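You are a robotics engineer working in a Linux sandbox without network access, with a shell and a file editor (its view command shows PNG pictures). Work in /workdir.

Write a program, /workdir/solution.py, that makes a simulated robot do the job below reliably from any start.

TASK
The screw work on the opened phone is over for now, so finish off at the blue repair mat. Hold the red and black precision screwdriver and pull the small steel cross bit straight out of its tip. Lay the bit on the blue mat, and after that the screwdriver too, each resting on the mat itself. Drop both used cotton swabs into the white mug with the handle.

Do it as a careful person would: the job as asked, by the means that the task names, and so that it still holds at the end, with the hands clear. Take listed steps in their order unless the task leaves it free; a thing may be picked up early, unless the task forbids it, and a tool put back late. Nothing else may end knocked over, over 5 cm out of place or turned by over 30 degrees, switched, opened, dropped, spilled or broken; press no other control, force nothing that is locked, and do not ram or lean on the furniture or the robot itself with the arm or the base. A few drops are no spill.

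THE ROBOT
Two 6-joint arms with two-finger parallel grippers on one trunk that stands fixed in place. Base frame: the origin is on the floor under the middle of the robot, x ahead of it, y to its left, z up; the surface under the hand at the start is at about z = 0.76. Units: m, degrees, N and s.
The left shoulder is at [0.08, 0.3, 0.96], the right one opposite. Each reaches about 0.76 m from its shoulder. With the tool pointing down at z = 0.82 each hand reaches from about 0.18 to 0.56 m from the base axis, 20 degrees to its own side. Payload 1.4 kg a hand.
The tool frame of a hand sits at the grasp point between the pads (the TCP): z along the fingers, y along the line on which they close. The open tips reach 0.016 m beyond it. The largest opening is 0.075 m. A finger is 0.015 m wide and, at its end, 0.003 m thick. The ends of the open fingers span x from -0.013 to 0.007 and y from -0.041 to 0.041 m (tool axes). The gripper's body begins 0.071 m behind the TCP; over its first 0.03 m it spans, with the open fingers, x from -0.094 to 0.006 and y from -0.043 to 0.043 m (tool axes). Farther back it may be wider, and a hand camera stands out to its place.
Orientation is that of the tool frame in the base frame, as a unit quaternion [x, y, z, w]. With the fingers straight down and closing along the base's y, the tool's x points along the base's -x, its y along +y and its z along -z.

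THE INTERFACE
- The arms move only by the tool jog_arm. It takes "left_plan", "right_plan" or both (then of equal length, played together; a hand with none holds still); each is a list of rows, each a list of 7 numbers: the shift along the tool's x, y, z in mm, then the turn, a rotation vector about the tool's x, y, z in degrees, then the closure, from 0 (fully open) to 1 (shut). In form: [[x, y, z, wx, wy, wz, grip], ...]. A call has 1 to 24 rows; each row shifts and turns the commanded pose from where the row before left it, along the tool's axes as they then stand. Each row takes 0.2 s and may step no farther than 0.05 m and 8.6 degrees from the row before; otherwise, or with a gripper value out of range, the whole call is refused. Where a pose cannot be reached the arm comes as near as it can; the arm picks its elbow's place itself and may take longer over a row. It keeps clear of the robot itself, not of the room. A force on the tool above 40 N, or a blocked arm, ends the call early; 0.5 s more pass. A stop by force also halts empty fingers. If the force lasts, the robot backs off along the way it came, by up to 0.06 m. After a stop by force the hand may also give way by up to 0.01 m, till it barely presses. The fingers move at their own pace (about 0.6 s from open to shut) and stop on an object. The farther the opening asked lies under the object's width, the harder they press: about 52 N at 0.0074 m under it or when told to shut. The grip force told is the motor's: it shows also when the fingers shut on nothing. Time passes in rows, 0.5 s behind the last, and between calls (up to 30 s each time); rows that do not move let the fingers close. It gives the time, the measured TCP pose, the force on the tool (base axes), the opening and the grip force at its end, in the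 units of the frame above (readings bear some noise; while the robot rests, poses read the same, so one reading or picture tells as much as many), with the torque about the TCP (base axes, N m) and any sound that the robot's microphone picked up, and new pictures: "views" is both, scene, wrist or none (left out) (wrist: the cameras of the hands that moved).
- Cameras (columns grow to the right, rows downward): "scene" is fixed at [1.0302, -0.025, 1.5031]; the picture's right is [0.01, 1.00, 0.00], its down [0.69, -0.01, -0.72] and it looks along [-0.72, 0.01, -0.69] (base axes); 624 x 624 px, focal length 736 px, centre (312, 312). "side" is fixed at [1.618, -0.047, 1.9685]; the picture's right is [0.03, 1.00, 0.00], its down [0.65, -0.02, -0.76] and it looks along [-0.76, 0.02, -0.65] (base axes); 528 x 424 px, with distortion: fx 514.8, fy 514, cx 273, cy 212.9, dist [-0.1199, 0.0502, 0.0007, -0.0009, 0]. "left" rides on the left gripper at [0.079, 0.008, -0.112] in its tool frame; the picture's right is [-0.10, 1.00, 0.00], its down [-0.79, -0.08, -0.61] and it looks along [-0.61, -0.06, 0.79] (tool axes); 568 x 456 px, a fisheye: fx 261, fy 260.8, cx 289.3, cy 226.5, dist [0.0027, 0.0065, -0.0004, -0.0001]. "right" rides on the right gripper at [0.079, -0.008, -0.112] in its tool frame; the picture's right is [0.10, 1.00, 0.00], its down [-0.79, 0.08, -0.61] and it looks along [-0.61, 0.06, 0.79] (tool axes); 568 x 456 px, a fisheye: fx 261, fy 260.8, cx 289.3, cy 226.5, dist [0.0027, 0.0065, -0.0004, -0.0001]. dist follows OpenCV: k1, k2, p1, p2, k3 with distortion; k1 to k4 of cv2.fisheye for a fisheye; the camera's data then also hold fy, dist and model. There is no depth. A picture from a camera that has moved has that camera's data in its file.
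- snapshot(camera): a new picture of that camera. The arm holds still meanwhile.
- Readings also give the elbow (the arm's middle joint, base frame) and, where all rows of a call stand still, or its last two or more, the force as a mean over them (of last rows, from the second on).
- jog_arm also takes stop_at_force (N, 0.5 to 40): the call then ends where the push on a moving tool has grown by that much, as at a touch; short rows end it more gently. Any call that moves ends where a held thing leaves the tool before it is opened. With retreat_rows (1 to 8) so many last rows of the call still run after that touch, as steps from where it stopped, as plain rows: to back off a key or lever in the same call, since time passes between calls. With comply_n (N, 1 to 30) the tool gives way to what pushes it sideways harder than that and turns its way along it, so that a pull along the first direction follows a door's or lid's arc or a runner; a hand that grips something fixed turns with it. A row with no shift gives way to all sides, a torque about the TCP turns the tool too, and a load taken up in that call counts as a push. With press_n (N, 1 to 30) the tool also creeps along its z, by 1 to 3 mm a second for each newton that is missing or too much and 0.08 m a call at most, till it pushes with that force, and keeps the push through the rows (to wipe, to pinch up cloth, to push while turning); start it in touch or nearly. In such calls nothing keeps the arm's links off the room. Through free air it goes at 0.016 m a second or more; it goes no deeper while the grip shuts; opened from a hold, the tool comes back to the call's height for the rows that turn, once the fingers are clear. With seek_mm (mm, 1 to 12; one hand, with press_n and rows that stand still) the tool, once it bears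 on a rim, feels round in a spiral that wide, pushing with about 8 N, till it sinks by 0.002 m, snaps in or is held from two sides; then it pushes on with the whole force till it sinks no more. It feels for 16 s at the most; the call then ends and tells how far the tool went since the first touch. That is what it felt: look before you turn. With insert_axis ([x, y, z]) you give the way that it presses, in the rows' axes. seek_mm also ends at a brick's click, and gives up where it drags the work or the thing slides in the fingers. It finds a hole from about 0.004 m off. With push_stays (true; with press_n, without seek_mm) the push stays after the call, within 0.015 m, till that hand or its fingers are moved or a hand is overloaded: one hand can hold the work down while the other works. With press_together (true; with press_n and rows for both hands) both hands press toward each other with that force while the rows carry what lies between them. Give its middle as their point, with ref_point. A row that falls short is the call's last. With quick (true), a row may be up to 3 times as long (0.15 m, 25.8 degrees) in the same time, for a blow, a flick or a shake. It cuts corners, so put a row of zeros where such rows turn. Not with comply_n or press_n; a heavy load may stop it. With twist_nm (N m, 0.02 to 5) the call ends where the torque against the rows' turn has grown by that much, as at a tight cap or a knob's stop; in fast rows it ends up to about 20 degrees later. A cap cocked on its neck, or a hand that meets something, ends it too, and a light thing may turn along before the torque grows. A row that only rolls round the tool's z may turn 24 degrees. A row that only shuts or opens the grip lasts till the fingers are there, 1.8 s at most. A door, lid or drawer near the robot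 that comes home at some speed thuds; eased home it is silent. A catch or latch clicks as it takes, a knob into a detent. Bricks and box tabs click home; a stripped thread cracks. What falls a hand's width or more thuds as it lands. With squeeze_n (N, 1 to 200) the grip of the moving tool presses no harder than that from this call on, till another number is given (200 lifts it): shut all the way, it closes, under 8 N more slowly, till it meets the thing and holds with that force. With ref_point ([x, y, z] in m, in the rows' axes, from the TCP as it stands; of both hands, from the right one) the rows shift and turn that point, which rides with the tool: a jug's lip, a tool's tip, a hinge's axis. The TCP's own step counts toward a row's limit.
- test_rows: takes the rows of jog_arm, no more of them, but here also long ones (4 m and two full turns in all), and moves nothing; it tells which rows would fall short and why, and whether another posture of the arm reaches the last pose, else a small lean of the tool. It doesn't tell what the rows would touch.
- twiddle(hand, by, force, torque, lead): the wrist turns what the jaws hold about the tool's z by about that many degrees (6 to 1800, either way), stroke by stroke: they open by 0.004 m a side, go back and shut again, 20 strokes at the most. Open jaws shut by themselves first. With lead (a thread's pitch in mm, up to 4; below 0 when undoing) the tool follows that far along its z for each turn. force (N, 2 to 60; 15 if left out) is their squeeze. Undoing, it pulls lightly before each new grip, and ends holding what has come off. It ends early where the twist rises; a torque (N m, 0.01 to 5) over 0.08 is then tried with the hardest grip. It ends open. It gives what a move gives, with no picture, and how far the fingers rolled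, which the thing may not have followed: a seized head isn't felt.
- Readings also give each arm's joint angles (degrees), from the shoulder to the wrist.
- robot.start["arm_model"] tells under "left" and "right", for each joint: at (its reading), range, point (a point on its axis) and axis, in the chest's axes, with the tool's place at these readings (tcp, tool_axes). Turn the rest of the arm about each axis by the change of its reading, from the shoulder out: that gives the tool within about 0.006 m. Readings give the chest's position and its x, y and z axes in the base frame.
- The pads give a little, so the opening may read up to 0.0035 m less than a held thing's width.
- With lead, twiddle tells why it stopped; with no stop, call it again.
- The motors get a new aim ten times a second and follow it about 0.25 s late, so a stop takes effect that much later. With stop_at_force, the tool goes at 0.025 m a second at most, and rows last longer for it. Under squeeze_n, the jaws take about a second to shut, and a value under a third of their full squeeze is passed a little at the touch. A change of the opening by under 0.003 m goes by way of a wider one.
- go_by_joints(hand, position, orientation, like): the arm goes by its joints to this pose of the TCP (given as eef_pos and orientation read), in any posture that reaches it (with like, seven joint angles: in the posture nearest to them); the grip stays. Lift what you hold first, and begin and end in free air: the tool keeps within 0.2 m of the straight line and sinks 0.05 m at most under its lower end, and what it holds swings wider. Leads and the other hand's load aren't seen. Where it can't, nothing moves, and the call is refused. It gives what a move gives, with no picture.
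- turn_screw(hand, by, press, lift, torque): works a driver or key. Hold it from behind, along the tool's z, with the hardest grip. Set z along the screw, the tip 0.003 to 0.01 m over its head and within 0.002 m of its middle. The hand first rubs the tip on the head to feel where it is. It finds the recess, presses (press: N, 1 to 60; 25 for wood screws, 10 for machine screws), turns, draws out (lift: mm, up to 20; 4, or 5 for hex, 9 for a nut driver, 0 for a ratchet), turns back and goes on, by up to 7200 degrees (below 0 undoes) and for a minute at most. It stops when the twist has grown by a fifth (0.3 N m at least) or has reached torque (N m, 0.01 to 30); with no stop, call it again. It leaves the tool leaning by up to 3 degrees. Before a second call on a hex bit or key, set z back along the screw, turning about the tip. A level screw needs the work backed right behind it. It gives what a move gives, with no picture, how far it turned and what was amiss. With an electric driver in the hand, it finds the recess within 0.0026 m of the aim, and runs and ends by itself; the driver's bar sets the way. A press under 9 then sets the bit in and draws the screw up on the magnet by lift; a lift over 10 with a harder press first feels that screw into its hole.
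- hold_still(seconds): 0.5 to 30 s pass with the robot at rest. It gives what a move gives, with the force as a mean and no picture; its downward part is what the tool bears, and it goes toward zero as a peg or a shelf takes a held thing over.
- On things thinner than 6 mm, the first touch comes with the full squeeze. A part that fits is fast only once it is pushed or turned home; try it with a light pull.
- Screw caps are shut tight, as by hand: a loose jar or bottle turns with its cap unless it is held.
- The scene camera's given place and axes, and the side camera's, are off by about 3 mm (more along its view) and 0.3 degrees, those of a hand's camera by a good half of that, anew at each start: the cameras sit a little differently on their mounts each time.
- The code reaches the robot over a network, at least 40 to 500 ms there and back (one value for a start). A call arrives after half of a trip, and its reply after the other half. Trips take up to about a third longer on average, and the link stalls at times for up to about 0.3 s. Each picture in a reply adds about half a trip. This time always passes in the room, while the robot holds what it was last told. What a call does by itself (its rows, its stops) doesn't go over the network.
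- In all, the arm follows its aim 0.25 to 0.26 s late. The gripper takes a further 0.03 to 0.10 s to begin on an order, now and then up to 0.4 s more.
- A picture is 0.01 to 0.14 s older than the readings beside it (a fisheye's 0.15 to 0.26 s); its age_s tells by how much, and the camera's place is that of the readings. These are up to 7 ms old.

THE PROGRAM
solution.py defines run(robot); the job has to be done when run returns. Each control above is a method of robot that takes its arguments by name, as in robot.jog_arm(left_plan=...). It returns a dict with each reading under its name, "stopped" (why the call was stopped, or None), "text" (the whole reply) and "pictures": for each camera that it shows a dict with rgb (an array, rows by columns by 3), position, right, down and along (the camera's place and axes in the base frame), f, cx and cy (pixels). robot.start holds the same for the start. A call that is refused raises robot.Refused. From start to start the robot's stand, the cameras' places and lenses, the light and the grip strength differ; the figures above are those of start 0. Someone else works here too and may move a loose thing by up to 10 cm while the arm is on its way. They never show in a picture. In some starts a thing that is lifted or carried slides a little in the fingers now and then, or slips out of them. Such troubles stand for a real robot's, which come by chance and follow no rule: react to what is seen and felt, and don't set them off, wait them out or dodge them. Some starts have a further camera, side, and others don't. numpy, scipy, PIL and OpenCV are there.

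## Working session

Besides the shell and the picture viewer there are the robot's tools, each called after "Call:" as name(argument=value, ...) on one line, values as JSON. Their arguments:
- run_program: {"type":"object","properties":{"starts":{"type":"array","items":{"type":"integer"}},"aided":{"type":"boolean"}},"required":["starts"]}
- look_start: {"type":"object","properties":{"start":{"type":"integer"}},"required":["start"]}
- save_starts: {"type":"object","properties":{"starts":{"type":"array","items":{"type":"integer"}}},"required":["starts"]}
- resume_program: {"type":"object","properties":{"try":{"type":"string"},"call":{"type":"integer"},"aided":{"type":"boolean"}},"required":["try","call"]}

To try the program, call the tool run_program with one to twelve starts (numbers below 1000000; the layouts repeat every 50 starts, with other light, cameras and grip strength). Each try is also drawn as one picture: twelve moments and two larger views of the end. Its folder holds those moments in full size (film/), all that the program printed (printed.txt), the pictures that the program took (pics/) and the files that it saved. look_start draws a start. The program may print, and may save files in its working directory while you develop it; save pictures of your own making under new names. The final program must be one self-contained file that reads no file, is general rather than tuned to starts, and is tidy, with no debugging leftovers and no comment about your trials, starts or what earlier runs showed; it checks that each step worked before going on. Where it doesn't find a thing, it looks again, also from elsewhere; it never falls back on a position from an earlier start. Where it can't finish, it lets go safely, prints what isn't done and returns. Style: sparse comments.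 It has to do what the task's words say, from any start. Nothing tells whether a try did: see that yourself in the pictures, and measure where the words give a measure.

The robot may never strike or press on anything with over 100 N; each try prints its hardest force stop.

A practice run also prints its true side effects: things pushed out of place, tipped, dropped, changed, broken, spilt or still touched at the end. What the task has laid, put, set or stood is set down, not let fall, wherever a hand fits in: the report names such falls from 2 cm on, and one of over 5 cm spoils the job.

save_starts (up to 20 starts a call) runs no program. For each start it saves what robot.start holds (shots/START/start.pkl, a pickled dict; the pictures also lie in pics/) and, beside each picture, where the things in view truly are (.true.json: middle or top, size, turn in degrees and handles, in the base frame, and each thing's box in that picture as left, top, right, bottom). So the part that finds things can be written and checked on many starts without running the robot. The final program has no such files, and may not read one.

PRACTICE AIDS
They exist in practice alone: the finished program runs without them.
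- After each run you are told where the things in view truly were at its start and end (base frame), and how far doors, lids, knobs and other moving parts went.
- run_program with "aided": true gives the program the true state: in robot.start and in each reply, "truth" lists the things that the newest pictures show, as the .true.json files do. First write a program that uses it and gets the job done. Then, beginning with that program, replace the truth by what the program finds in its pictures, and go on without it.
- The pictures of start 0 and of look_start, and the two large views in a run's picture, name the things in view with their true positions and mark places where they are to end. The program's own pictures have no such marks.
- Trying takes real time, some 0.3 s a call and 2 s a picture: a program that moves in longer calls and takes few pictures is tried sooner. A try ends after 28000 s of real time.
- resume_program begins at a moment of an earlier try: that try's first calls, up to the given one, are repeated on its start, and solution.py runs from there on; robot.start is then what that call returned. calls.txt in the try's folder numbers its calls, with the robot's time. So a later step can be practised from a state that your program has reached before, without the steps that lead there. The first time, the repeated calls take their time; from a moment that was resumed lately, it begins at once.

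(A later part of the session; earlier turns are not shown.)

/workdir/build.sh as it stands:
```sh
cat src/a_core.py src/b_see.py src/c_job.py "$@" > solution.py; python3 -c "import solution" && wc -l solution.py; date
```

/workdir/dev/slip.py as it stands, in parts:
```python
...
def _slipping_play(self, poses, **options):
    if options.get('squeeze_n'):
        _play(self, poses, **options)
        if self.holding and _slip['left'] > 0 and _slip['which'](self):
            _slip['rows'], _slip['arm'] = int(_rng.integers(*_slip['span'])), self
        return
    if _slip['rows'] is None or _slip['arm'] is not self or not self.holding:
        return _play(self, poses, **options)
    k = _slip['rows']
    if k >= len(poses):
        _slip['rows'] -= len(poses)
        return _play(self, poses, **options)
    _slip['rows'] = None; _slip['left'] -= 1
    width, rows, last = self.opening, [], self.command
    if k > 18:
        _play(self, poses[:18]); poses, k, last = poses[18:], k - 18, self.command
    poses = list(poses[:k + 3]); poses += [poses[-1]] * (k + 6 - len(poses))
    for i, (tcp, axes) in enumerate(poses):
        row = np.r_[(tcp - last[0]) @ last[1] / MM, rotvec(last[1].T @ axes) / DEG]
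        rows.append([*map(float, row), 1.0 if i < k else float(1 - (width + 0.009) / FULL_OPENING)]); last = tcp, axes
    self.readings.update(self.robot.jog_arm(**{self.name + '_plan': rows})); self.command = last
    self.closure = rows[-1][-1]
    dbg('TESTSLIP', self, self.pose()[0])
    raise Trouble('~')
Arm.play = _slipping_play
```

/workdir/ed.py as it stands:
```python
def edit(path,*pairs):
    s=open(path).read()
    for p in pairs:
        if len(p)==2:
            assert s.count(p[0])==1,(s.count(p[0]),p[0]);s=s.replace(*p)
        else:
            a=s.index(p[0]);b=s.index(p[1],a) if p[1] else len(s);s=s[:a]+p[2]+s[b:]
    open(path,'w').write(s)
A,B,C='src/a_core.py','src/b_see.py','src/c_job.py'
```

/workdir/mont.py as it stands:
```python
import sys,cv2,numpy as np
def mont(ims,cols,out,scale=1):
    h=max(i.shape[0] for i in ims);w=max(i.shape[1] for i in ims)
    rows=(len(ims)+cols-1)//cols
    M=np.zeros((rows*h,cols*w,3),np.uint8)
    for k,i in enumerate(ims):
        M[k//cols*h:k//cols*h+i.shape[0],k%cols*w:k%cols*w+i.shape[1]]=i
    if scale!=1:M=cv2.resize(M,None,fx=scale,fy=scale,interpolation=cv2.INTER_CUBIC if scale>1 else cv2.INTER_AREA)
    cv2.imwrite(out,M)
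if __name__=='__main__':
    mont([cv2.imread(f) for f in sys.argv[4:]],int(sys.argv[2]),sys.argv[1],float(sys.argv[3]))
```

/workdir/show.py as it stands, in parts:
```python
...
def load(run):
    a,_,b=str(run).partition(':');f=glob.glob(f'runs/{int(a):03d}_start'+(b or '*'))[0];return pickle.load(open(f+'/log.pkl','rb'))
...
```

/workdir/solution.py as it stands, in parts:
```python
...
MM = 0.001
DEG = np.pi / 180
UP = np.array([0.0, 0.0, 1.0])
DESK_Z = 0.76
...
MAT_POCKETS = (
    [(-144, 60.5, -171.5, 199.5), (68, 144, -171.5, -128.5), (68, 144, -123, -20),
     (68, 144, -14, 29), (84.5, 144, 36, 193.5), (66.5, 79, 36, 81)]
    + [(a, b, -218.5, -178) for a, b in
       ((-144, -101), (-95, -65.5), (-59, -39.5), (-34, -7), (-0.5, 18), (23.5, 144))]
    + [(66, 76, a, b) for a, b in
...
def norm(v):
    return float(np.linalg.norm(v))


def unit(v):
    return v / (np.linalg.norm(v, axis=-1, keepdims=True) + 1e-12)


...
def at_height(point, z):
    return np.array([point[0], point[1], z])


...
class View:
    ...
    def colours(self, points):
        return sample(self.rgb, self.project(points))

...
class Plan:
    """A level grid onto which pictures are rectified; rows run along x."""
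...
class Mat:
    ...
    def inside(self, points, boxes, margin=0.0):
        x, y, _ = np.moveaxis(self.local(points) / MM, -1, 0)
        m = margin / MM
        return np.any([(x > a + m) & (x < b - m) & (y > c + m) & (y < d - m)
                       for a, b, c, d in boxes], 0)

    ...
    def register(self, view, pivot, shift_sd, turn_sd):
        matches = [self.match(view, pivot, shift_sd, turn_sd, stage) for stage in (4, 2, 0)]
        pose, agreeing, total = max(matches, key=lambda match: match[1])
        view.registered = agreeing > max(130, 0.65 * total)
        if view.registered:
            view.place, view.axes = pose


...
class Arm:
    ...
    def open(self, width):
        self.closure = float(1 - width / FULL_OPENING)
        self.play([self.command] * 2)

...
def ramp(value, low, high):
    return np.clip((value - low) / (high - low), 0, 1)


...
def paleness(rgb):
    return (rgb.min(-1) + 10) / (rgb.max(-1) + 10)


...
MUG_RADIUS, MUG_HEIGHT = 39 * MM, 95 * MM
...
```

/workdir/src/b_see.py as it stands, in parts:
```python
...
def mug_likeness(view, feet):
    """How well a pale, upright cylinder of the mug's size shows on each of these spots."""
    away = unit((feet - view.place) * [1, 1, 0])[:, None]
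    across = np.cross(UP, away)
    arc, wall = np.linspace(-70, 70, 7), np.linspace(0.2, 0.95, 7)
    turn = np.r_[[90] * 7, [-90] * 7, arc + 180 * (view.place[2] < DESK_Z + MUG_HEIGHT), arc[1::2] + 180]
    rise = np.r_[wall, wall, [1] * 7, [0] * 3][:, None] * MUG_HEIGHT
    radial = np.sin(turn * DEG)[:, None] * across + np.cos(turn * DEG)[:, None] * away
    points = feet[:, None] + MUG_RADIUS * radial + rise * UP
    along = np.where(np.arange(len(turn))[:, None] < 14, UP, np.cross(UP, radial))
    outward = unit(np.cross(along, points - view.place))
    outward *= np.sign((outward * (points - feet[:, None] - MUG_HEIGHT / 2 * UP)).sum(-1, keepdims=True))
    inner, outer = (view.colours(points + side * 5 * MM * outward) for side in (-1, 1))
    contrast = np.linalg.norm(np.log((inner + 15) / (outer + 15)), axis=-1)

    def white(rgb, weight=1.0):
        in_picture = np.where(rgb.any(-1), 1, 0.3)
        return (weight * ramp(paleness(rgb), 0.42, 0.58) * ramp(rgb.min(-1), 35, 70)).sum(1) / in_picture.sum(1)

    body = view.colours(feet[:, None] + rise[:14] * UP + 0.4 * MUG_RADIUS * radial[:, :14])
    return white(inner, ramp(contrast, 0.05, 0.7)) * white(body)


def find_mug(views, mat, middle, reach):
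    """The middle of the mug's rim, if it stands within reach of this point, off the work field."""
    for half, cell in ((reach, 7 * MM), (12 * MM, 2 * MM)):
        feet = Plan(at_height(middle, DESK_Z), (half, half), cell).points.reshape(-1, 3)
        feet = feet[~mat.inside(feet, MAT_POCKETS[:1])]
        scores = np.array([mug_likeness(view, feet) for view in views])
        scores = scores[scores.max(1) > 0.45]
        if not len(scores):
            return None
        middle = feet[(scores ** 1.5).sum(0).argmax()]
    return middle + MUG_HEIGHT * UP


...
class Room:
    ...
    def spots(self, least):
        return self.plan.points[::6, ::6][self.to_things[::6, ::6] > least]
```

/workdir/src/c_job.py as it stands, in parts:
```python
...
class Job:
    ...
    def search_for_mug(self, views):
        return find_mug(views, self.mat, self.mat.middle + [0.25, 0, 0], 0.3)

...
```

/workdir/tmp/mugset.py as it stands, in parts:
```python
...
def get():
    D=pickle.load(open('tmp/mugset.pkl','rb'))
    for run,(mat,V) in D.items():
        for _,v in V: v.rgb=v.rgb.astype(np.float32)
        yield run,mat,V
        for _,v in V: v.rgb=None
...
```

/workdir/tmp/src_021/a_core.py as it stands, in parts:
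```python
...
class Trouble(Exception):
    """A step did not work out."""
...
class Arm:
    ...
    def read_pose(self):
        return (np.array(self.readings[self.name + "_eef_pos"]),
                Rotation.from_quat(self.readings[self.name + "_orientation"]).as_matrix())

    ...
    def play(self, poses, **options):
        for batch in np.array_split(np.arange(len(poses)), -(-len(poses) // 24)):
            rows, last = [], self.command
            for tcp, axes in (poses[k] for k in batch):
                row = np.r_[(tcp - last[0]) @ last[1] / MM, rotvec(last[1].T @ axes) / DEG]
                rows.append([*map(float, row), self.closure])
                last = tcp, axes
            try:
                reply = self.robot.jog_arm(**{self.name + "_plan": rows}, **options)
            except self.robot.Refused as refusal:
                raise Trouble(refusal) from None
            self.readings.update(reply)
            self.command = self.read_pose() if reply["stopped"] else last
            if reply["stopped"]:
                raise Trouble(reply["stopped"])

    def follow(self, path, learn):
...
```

```bash
cd /workdir && grep -n "SURVEY\|SCENARIO\|MUG" runs/027_start101/dbg.txt; cat tmp/v3.py; python3 - <<'E'
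import sys;sys.path[:0]=['.']
from show import *
log,kept=load('27:101')
print([(i,list(r['pictures'])) for i,(n,k,r) in enumerate(log) if r.get('pictures')][:30])
E
```

```text
12:[11] SURVEY [0.4745, 0.077, 0.766] 360 mug (235.0 -8.0 95.0)
36:[33] SCENARIO 1
49:[48] SURVEY [0.4745, 0.077, 0.766] 0 mug (-22.0 -210.0 95.0)
121:[148] MUG (51.0 -256.0 95.0) 0.08628
150:[171] MUG (-53.0 -367.0 95.0) 0.1521
import sys;sys.path[:0]=['.']
from show import *
import solution as S
mat,off,V=views(sys.argv[1]);ims=[]
a,b=map(int,sys.argv[2].split('-'))
for i,c,v,t in V:
    if a<=i<=b:
        true=at_height(np.array(t['mug'][0]['centre'])+off,DESK_Z)
        m=S.find_mug([v],mat,mat.middle+[.24,0,0],.13)
        sc=S.mug_likeness(v,np.array([at_height(mat.middle+[.238,-.006,0],DESK_Z)]+([at_height(m,DESK_Z)] if m is not None else [])))
        print(i,c,v.registered,None if m is None else ((m-mat.middle)/MM).round(),['%.2f'%x for x in sc])
        im=v.rgb[...,::-1].astype(np.uint8).copy()
        if m is not None:
          for z in (0,-.095):
            cv2.polylines(im,[v.project(np.array([m+z*UP+.039*level(q) for q in np.linspace(0,6.28,30)])).astype(np.int32)],True,(0,0,255))
        if c=='scene': im=im[300:624,150:500]
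        else: im=im[60:384,100:450]
        im=im.copy();cv2.putText(im,str(i),(2,12),0,.4,(0,255,0));ims.append(im)
mont(ims,4,'tmp/a.png',1)
[(0, ['scene', 'right', 'left', 'side']), (3, ['scene']), (4, ['side']), (6, ['left']), (8, ['left']), (11, ['right']), (12, ['right']), (13, ['scene']), (14, ['side']), (17, ['right']), (19, ['right']), (35, ['scene']), (36, ['left']), (37, ['right']), (40, ['scene']), (43, ['left']), (45, ['left']), (48, ['right']), (49, ['right']), (50, ['scene']), (54, ['right']), (55, ['scene']), (59, ['right']), (60, ['scene']), (64, ['right']), (65, ['scene']), (69, ['right']), (70, ['scene']), (74, ['right']), (75, ['scene'])]
```

```bash
cd /workdir && python3 show.py 27:101 35,36,37,40,43,45,48,170,171 3 0.75
```

```text
(no output)
```

View /workdir/tmp/a.png

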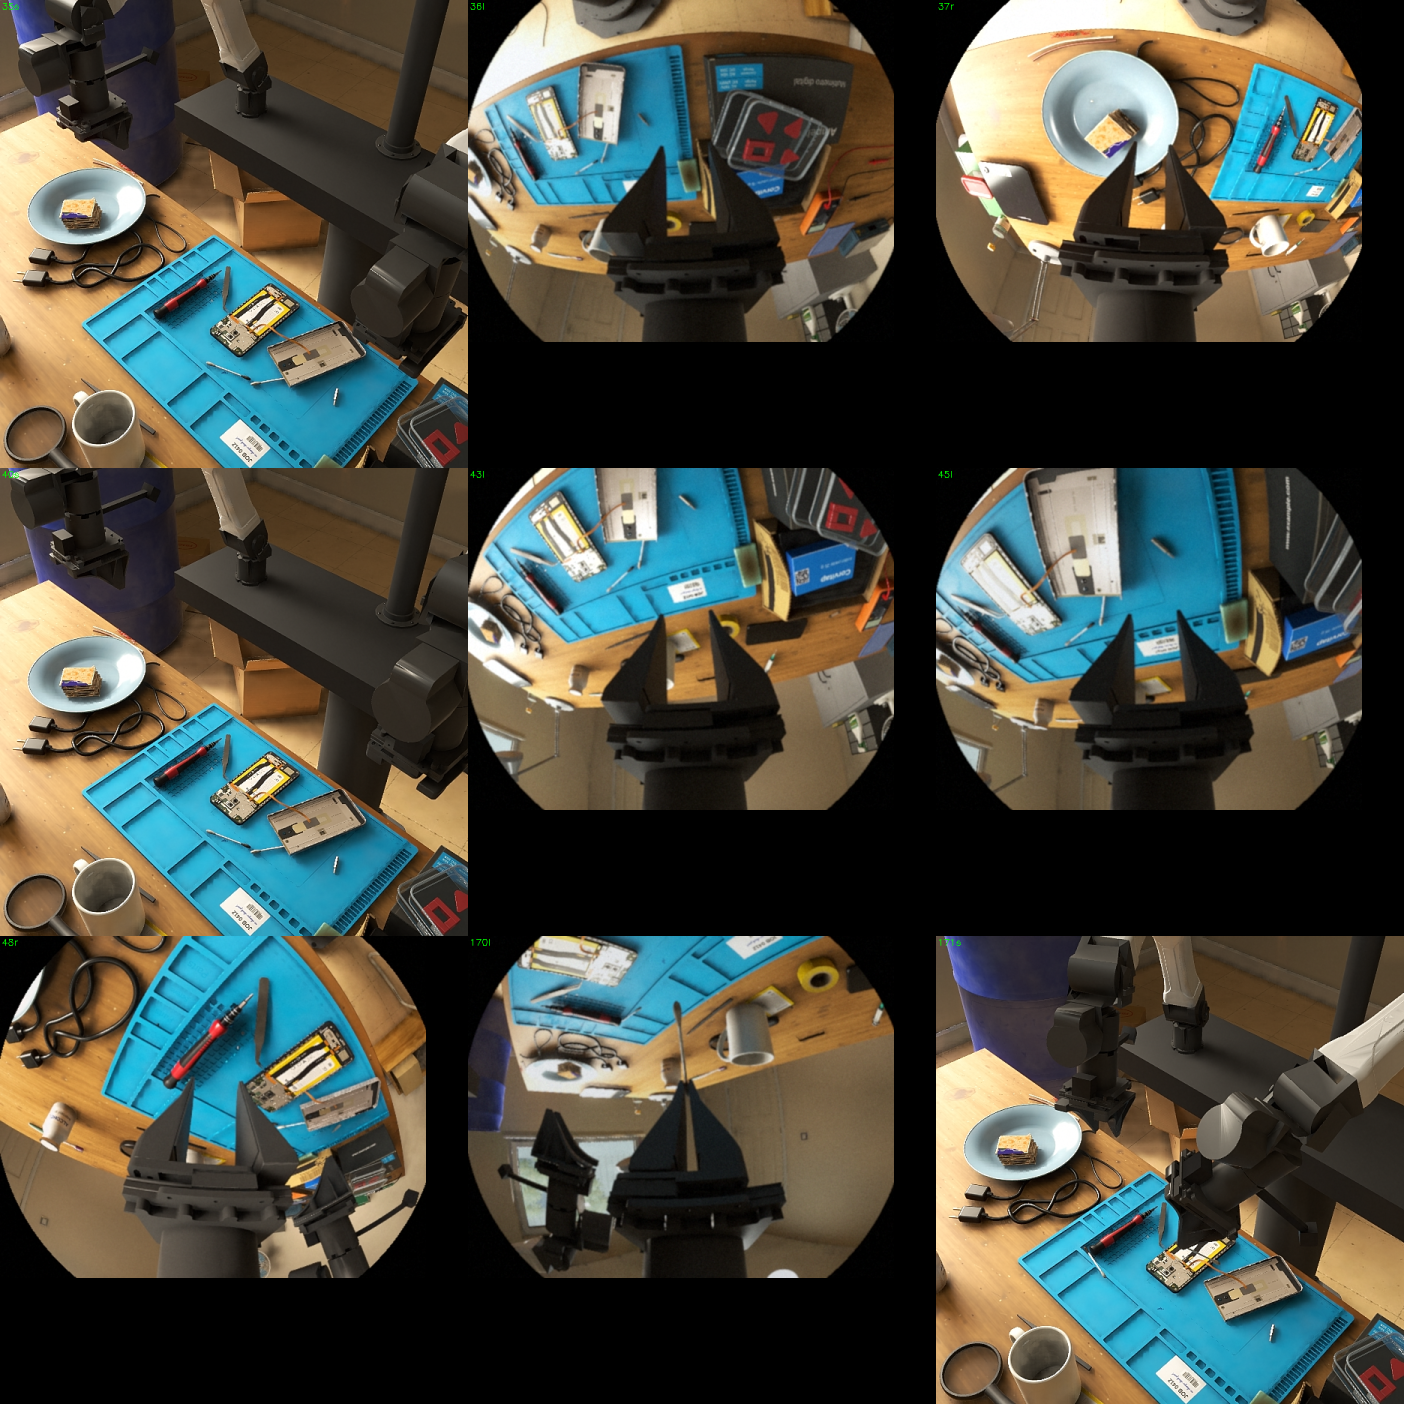

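```bash
cd /workdir && sh build.sh >/dev/null && cat > tmp/w1.py <<'E'
import sys;sys.path[:0]=['.','tmp']
from mugset import *
import solution as S
from solution import ramp,paleness,MUG_RADIUS,MUG_HEIGHT
def like(view, feet):
    away = unit((feet - view.place) * [1, 1, 0])[:, None]
    across = np.cross(UP, away)
    arc, wall = np.linspace(-70, 70, 7), np.linspace(0.2, 0.95, 7)
    turn = np.r_[[90] * 7, [-90] * 7, arc + 180 * (view.place[2] < DESK_Z + MUG_HEIGHT), arc[1::2] + 180]
    rise = np.r_[wall, wall, [1] * 7, [0] * 3][:, None] * MUG_HEIGHT
    radial = np.sin(turn * DEG)[:, None] * across + np.cos(turn * DEG)[:, None] * away
    points = feet[:, None] + MUG_RADIUS * radial + rise * UP
    along = np.where(np.arange(len(turn))[:, None] < 14, UP, np.cross(UP, radial))
    outward = unit(np.cross(along, points - view.place))
    outward *= np.sign((outward * (points - feet[:, None] - MUG_HEIGHT / 2 * UP)).sum(-1, keepdims=True))
    inner, outer = (view.colours(points + side * 5 * MM * outward) for side in (-1, 1))
    contrast = np.linalg.norm(np.log((inner + 15) / (outer + 15)), axis=-1)
    def white(rgb, weight=1.0):
        in_picture = np.where(rgb.any(-1), 1, 0.3)
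        return (weight * ramp(paleness(rgb), 0.42, 0.58) * ramp(rgb.min(-1), 35, 70)).sum(1) / in_picture.sum(1)
    body = view.colours(feet[:, None] + rise[:14] * UP + 0.4 * MUG_RADIUS * radial[:, :14])
    allp=np.concatenate([body,inner],1)
    through=(ramp(paleness(allp),0.45,0.3)*ramp(allp.max(-1),60,110)).mean(1)
    return white(inner, ramp(contrast, 0.05, 0.7)) * white(body), through
def extra():
    log,kept=load('27:101');K={c:o for c,n,o in kept if n=='view'}
    mat=Mat(np.array([0.4745, 0.077, 0.766]),0);V=[]
    two=[o for c,n,o in kept if c==37]
    for o,i in zip(two,(36,37)):
        v=View(log[i][2]['pictures'][o[0]]);v.place,v.axes=o[1:3];V.append(('0'+o[0],v))
    for i,nm in ((40,'scene'),(43,'left'),(45,'left'),(48,'right'),(170,'aloft')):
        (c,p),=log[i][2]['pictures'].items();v=View(p)
        if c=='scene': mat.register(v,mat.middle,.015,.02)
        else: v.place,v.axes=K[i][1:3]
        V.append((nm,v))
    yield 'X',mat,V
if __name__=='__main__':
  R={}
  for run,mat,V in chain(extra(),get()):
    feet=Plan(at_height(mat.middle+[.25,0,0],DESK_Z),(.3,.3),7*MM).points.reshape(-1,3);feet=feet[~mat.inside(feet,MAT_POCKETS[:1])]
    R[run]=(np.float32(feet-mat.middle),[(k,)+tuple(map(np.float32,like(v,feet))) for k,v in V])
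  pickle.dump(R,open('tmp/w1.pkl','wb'))
E
time python3 tmp/w1.py; cat > tmp/w2.py <<'E'
import pickle,numpy as np
R=pickle.load(open('tmp/w1.pkl','rb'))
T={}
for run,(feet,V) in R.items():
    d=np.linalg.norm((feet-[.238,-.006,0])[:,:2],axis=1)
    tot=sum(l**1.5 for k,l,t in V);i=np.where(d<.015,tot,0).argmax()
    for k,l,t in V: T.setdefault(k,[]).append(t[i])
print({k:np.percentile(v,[50,90,100]).round(2).tolist() for k,v in T.items()})
for name,keys in (('survey',('0left','0right','scene','left','right')),('survey+side',('0left','0right','scene','side','left','right')),('survey+aloft',('0left','0right','scene','left','right','aloft')),('aloft',('scene','aloft')),('scene',('scene',)),('fin',('scene','fin'))):
  for w in (0,.5,1,2):
    out=[]
    for run,(feet,V) in R.items():
        d=np.linalg.norm((feet-[.238,-.006,0])[:,:2],axis=1)
        tot=sum(l**1.5-w*t for k,l,t in V if k in keys)
        j=np.where(d>.06,tot,-9).argmax()
        out.append((tot[d<.015].max()-tot[j],tot[d<.015].max(),tot[j],run,(feet[j,:2]*1000).round().tolist()))
    out.sort();print(name,w,'min true %.2f max false %.2f'%(min(o[1] for o in out),max(o[2] for o in out)),' '.join('%.2f/%.2f %s %s'%o[1:] for o in out[:3]))
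E
python3 tmp/w2.py
```

```text
{'0left': [0.0, 0.0, 0.02], '0right': [0.0, 0.0, 0.01], 'scene': [0.0, 0.0, 0.02], 'left': [0.0, 0.0, 0.04], 'right': [0.0, 0.0, 0.0], 'aloft': [0.0, 0.0, 0.01], 'side': [0.0, 0.0, 0.0], 'fin': [0.0, 0.0, 0.0]}
survey 0 min true 1.06 max false 1.16 1.38/1.11 15:44 [20.0, -279.0] 1.06/0.75 X [-22.0, -188.0] 1.42/1.01 15:48 [41.0, -279.0]
survey 0.5 min true 1.04 max false 0.92 1.36/0.88 15:44 [20.0, -279.0] 1.04/0.50 X [41.0, -300.0] 1.39/0.73 15:48 [41.0, -279.0]
survey 1 min true 1.04 max false 0.85 1.34/0.74 15:44 [27.0, -300.0] 1.04/0.30 X [27.0, -300.0] 1.40/0.53 15:40 [300.0, -300.0]
survey 2 min true 1.02 max false 0.70 1.29/0.48 15:44 [27.0, -300.0] 1.40/0.51 15:40 [300.0, -300.0] 1.02/0.09 X [237.0, -272.0]
survey+side 0 min true 1.06 max false 1.16 1.06/0.75 X [-22.0, -188.0] 1.56/0.98 24:114 [27.0, -272.0] 1.57/0.83 15:27 [41.0, -286.0]
survey+side 0.5 min true 1.04 max false 0.95 1.04/0.50 X [41.0, -300.0] 1.56/0.59 24:114 [41.0, -300.0] 1.93/0.79 15:44 [48.0, -300.0]
survey+side 1 min true 1.04 max false 0.88 1.04/0.30 X [27.0, -300.0] 1.56/0.35 24:114 [41.0, -300.0] 1.93/0.58 15:44 [48.0, -300.0]
survey+side 2 min true 1.02 max false 0.73 1.02/0.09 X [237.0, -272.0] 1.96/0.54 15:40 [300.0, -300.0] 1.92/0.45 22:104 [307.0, -300.0]
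survey+aloft 0 min true 1.40 max false 1.51 1.88/1.51 15:44 [55.0, -272.0] 1.40/0.91 23:109 [20.0, -279.0] 1.71/1.16 27:120 [55.0, -265.0]
survey+aloft 0.5 min true 1.40 max false 1.26 1.88/1.26 15:44 [55.0, -272.0] 1.40/0.64 23:109 [20.0, -279.0] 1.70/0.91 27:120 [55.0, -265.0]
survey+aloft 1 min true 1.40 max false 1.11 1.88/1.11 15:44 [48.0, -300.0] 1.40/0.46 23:109 [41.0, -300.0] 1.69/0.68 27:120 [55.0, -272.0]
survey+aloft 2 min true 1.40 max false 0.85 1.88/0.85 15:44 [48.0, -300.0] 1.77/0.53 23:108 [300.0, -300.0] 1.40/0.16 23:109 [41.0, -300.0]
aloft 0 min true 0.60 max false 0.59 0.82/0.45 X [202.0, -293.0] 0.60/0.23 23:109 [251.0, 57.0] 0.77/0.37 22:101 [202.0, -300.0]
aloft 0.5 min true 0.60 max false 0.55 0.82/0.45 X [202.0, -293.0] 0.60/0.21 23:109 [286.0, -272.0] 0.77/0.37 22:101 [202.0, -300.0]
aloft 1 min true 0.60 max false 0.52 0.82/0.44 X [202.0, -293.0] 0.77/0.37 22:101 [202.0, -300.0] 0.60/0.20 23:109 [286.0, -272.0]
aloft 2 min true 0.60 max false 0.45 0.82/0.44 X [202.0, -293.0] 0.77/0.37 22:101 [202.0, -300.0] 0.60/0.18 23:109 [286.0, -272.0]
scene 0 min true 0.24 max false 0.39 0.24/0.31 27:101 [209.0, -258.0] 0.24/0.31 22:101 [209.0, -258.0] 0.25/0.30 X [209.0, -258.0]
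scene 0.5 min true 0.24 max false 0.37 0.24/0.30 27:101 [209.0, -258.0] 0.24/0.30 22:101 [209.0, -258.0] 0.25/0.30 X [209.0, -258.0]
scene 1 min true 0.24 max false 0.35 0.24/0.30 27:101 [209.0, -258.0] 0.24/0.30 22:101 [209.0, -258.0] 0.25/0.29 X [209.0, -258.0]
scene 2 min true 0.24 max false 0.33 0.24/0.29 27:101 [209.0, -258.0] 0.24/0.29 22:101 [209.0, -258.0] 0.25/0.29 X [209.0, -258.0]
fin 0 min true 0.24 max false 0.50 0.24/0.31 27:101 [209.0, -258.0] 0.25/0.30 X [209.0, -258.0] 0.76/0.47 22:101 [69.0, -300.0]
fin 0.5 min true 0.24 max false 0.46 0.24/0.30 27:101 [209.0, -258.0] 0.25/0.30 X [209.0, -258.0] 0.76/0.46 22:101 [69.0, -300.0]
fin 1 min true 0.24 max false 0.44 0.24/0.30 27:101 [209.0, -258.0] 0.25/0.29 X [209.0, -258.0] 0.76/0.44 22:101 [69.0, -300.0]
fin 2 min true 0.24 max false 0.44 0.24/0.29 27:101 [209.0, -258.0] 0.25/0.29 X [209.0, -258.0] 0.76/0.41 22:101 [69.0, -300.0]
real	0m42.896s
user	0m42.669s
sys	0m0.991s
```

```bash
cd /workdir && cat tmp/v7.py; cp -r src tmp/src_027; python3 - <<'E'
from ed import *
edit(B,
('''    """How well a pale, upright cylinder of the mug's size shows on each of these spots."""''',
 '''    """For each spot, how well a pale cylinder of the mug's size shows, and how much colour instead."""'''),
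('''    return white(inner, ramp(contrast, 0.05, 0.7)) * white(body)
''','''    within = np.concatenate([inner, body], 1)
    coloured = ramp(paleness(within), 0.45, 0.3) * ramp(within.max(-1), 60, 110)
    return white(inner, ramp(contrast, 0.05, 0.7)) * white(body), coloured.mean(1)
'''),
('''        scores = np.array([mug_likeness(view, feet) for view in views])
        scores = scores[scores.max(1) > 0.45]
        if not len(scores):
            return None
        middle = feet[(scores ** 1.5).sum(0).argmax()]
''','''        scores, coloured = np.stack([mug_likeness(view, feet) for view in views], 1)
        doubt = coloured.sum(0)
        scores = scores[(scores - doubt).max(1) > 0.45]
        if not len(scores):
            return None
        middle = feet[((scores ** 1.5).sum(0) - 2 * doubt).argmax()]
'''))
edit(C,('''self.mat.middle + [0.25, 0, 0], 0.3)''','''self.mat.middle + [0.22, 0, 0], 0.22)'''))
edit(A,('''            self.command = self.read_pose() if reply["stopped"] else last
            if reply["stopped"]:
                raise Trouble(reply["stopped"])
''','''            self.command = last
            if reply["stopped"] or "out of reach" in reply["text"]:
                self.command = self.read_pose()
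                raise Trouble(reply["stopped"] or f"the {self.name} arm fell short")
'''))
E
sh build.sh; cat > tmp/w3.py <<'E'
import sys;sys.path[:0]=['.','tmp']
from w1 import *
E={}
for run,mat,V in chain(extra(),get()):
    for name,keys in (('survey',('0left','0right','scene','left','right')),('no0',('scene','left','right')),('side',('0left','0right','scene','side','left','right')),('aloft',('scene','aloft'))):
        m=S.find_mug([v for k,v in V if k in keys],mat,mat.middle+[.22,0,0],.22)
        E.setdefault(name,[]).append((999 if m is None else round(norm((m-mat.middle-[.238,-.006,0])[:2])/MM),run))
for k,v in E.items(): print(k,np.median([a for a,b in v]),sorted(v)[-5:])
E
python3 tmp/w3.py
```

```text
import sys;sys.path[:0]=['.']
from show import *
import solution as S, re
from multiprocessing import Pool
def f(d):
    run='%d:%s'%(int(d[5:8]),d.split('start')[1]); out=[]
    txt=open(d+'/dbg.txt').read()
    calls=[int(x) for x in re.findall(r'\[(\d+)\] MUG',txt)][:3]
    log,kept=load(run);K={c:o for c,n,o in kept if n=='view'}
    m=re.search(r'SURVEY \[(.*?)\] (\S+)',txt);mat=Mat(np.array(eval(m[1])),float(m[2])*DEG)
    reg={}
    for c in ('scene','side'):
        v=View(log[0][2]['pictures'][c]);mat.register(v,mat.middle,.015,.02);reg[c]=v
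    ref=mat.middle+[.238,-.006,0];res=[]
    for j in calls[::2]:
      vs=[]
      for i in (j-2,j-1,j):
        for c,p in log[i][2].get('pictures',{}).items():
            v=View(p)
            v.place,v.axes=K[i][1:3] if c=='left' else (reg[c].place,reg[c].axes);vs.append(v)
      for k in (2,3):
        es=[]
        for dd in ((0,0),(.08,.003),(-.05,.06),(0,-.09)):
            g=S.find_mug(vs[:k],mat,ref+[*dd,0],.13);es.append(999 if g is None else int(norm((g-ref)[:2])/MM))
        res.append(max(es))
    return run+str(res)
with Pool(2) as p:
    print(' '.join(p.map(f,sorted(glob.glob('runs/022_*')+glob.glob('runs/01[015]_*')))))
1409 solution.py
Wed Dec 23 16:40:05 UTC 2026
survey 3.0 [(8, '15:27'), (8, '15:44'), (8, '15:47'), (12, 'X'), (13, '27:120')]
no0 3.5 [(12, '15:49'), (13, '27:120'), (999, '22:101'), (999, '27:101'), (999, 'X')]
side 3.0 [(5, '23:109'), (6, '15:44'), (7, '10:6'), (8, '15:27'), (12, 'X')]
aloft 3.0 [(8, '11:9'), (8, '22:101'), (11, '15:49'), (11, 'X'), (22, '23:109')]
```

```bash
cd /workdir && python3 tmp/v7.py
```

```text
10:12[4, 3, 2, 2] 10:13[4, 1, 4, 3] 10:14[3, 3, 4, 4] 10:5[3, 3, 4, 4] 10:6[1, 2, 2, 2] 10:7[1, 2, 1, 1] 10:8[1, 1, 5, 1] 10:9[8, 7, 7, 7] 11:13[1, 3, 1, 2] 11:15[3, 3, 3, 3] 11:7[3, 3, 3, 1] 11:9[8, 4, 5, 5] 15:27[2, 1, 3, 1] 15:33[4, 3, 3, 3] 15:40[4, 5, 4, 5] 15:41[3, 3, 3, 1] 15:42[3, 4, 3, 1] 15:43[5, 5, 3, 3] 15:44[7, 6, 9, 6] 15:45[2, 5, 1, 1] 15:46[2, 3, 3, 3] 15:47[6, 6, 1, 1] 15:48[6, 3, 5, 3] 15:49[11, 11, 8, 6] 22:100[2, 2, 2, 2] 22:101[22, 4, 3, 4] 22:102[4, 4, 2, 3] 22:103[3, 3, 3, 3] 22:104[2, 5, 2, 4] 22:105[4, 5, 3, 3] 22:106[3, 4, 3, 4] 22:107[4, 3, 3, 3]
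```

```bash
cd /workdir && sh build.sh dev/logwrap.py
```

```text
1474 solution.py
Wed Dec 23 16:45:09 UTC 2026
```

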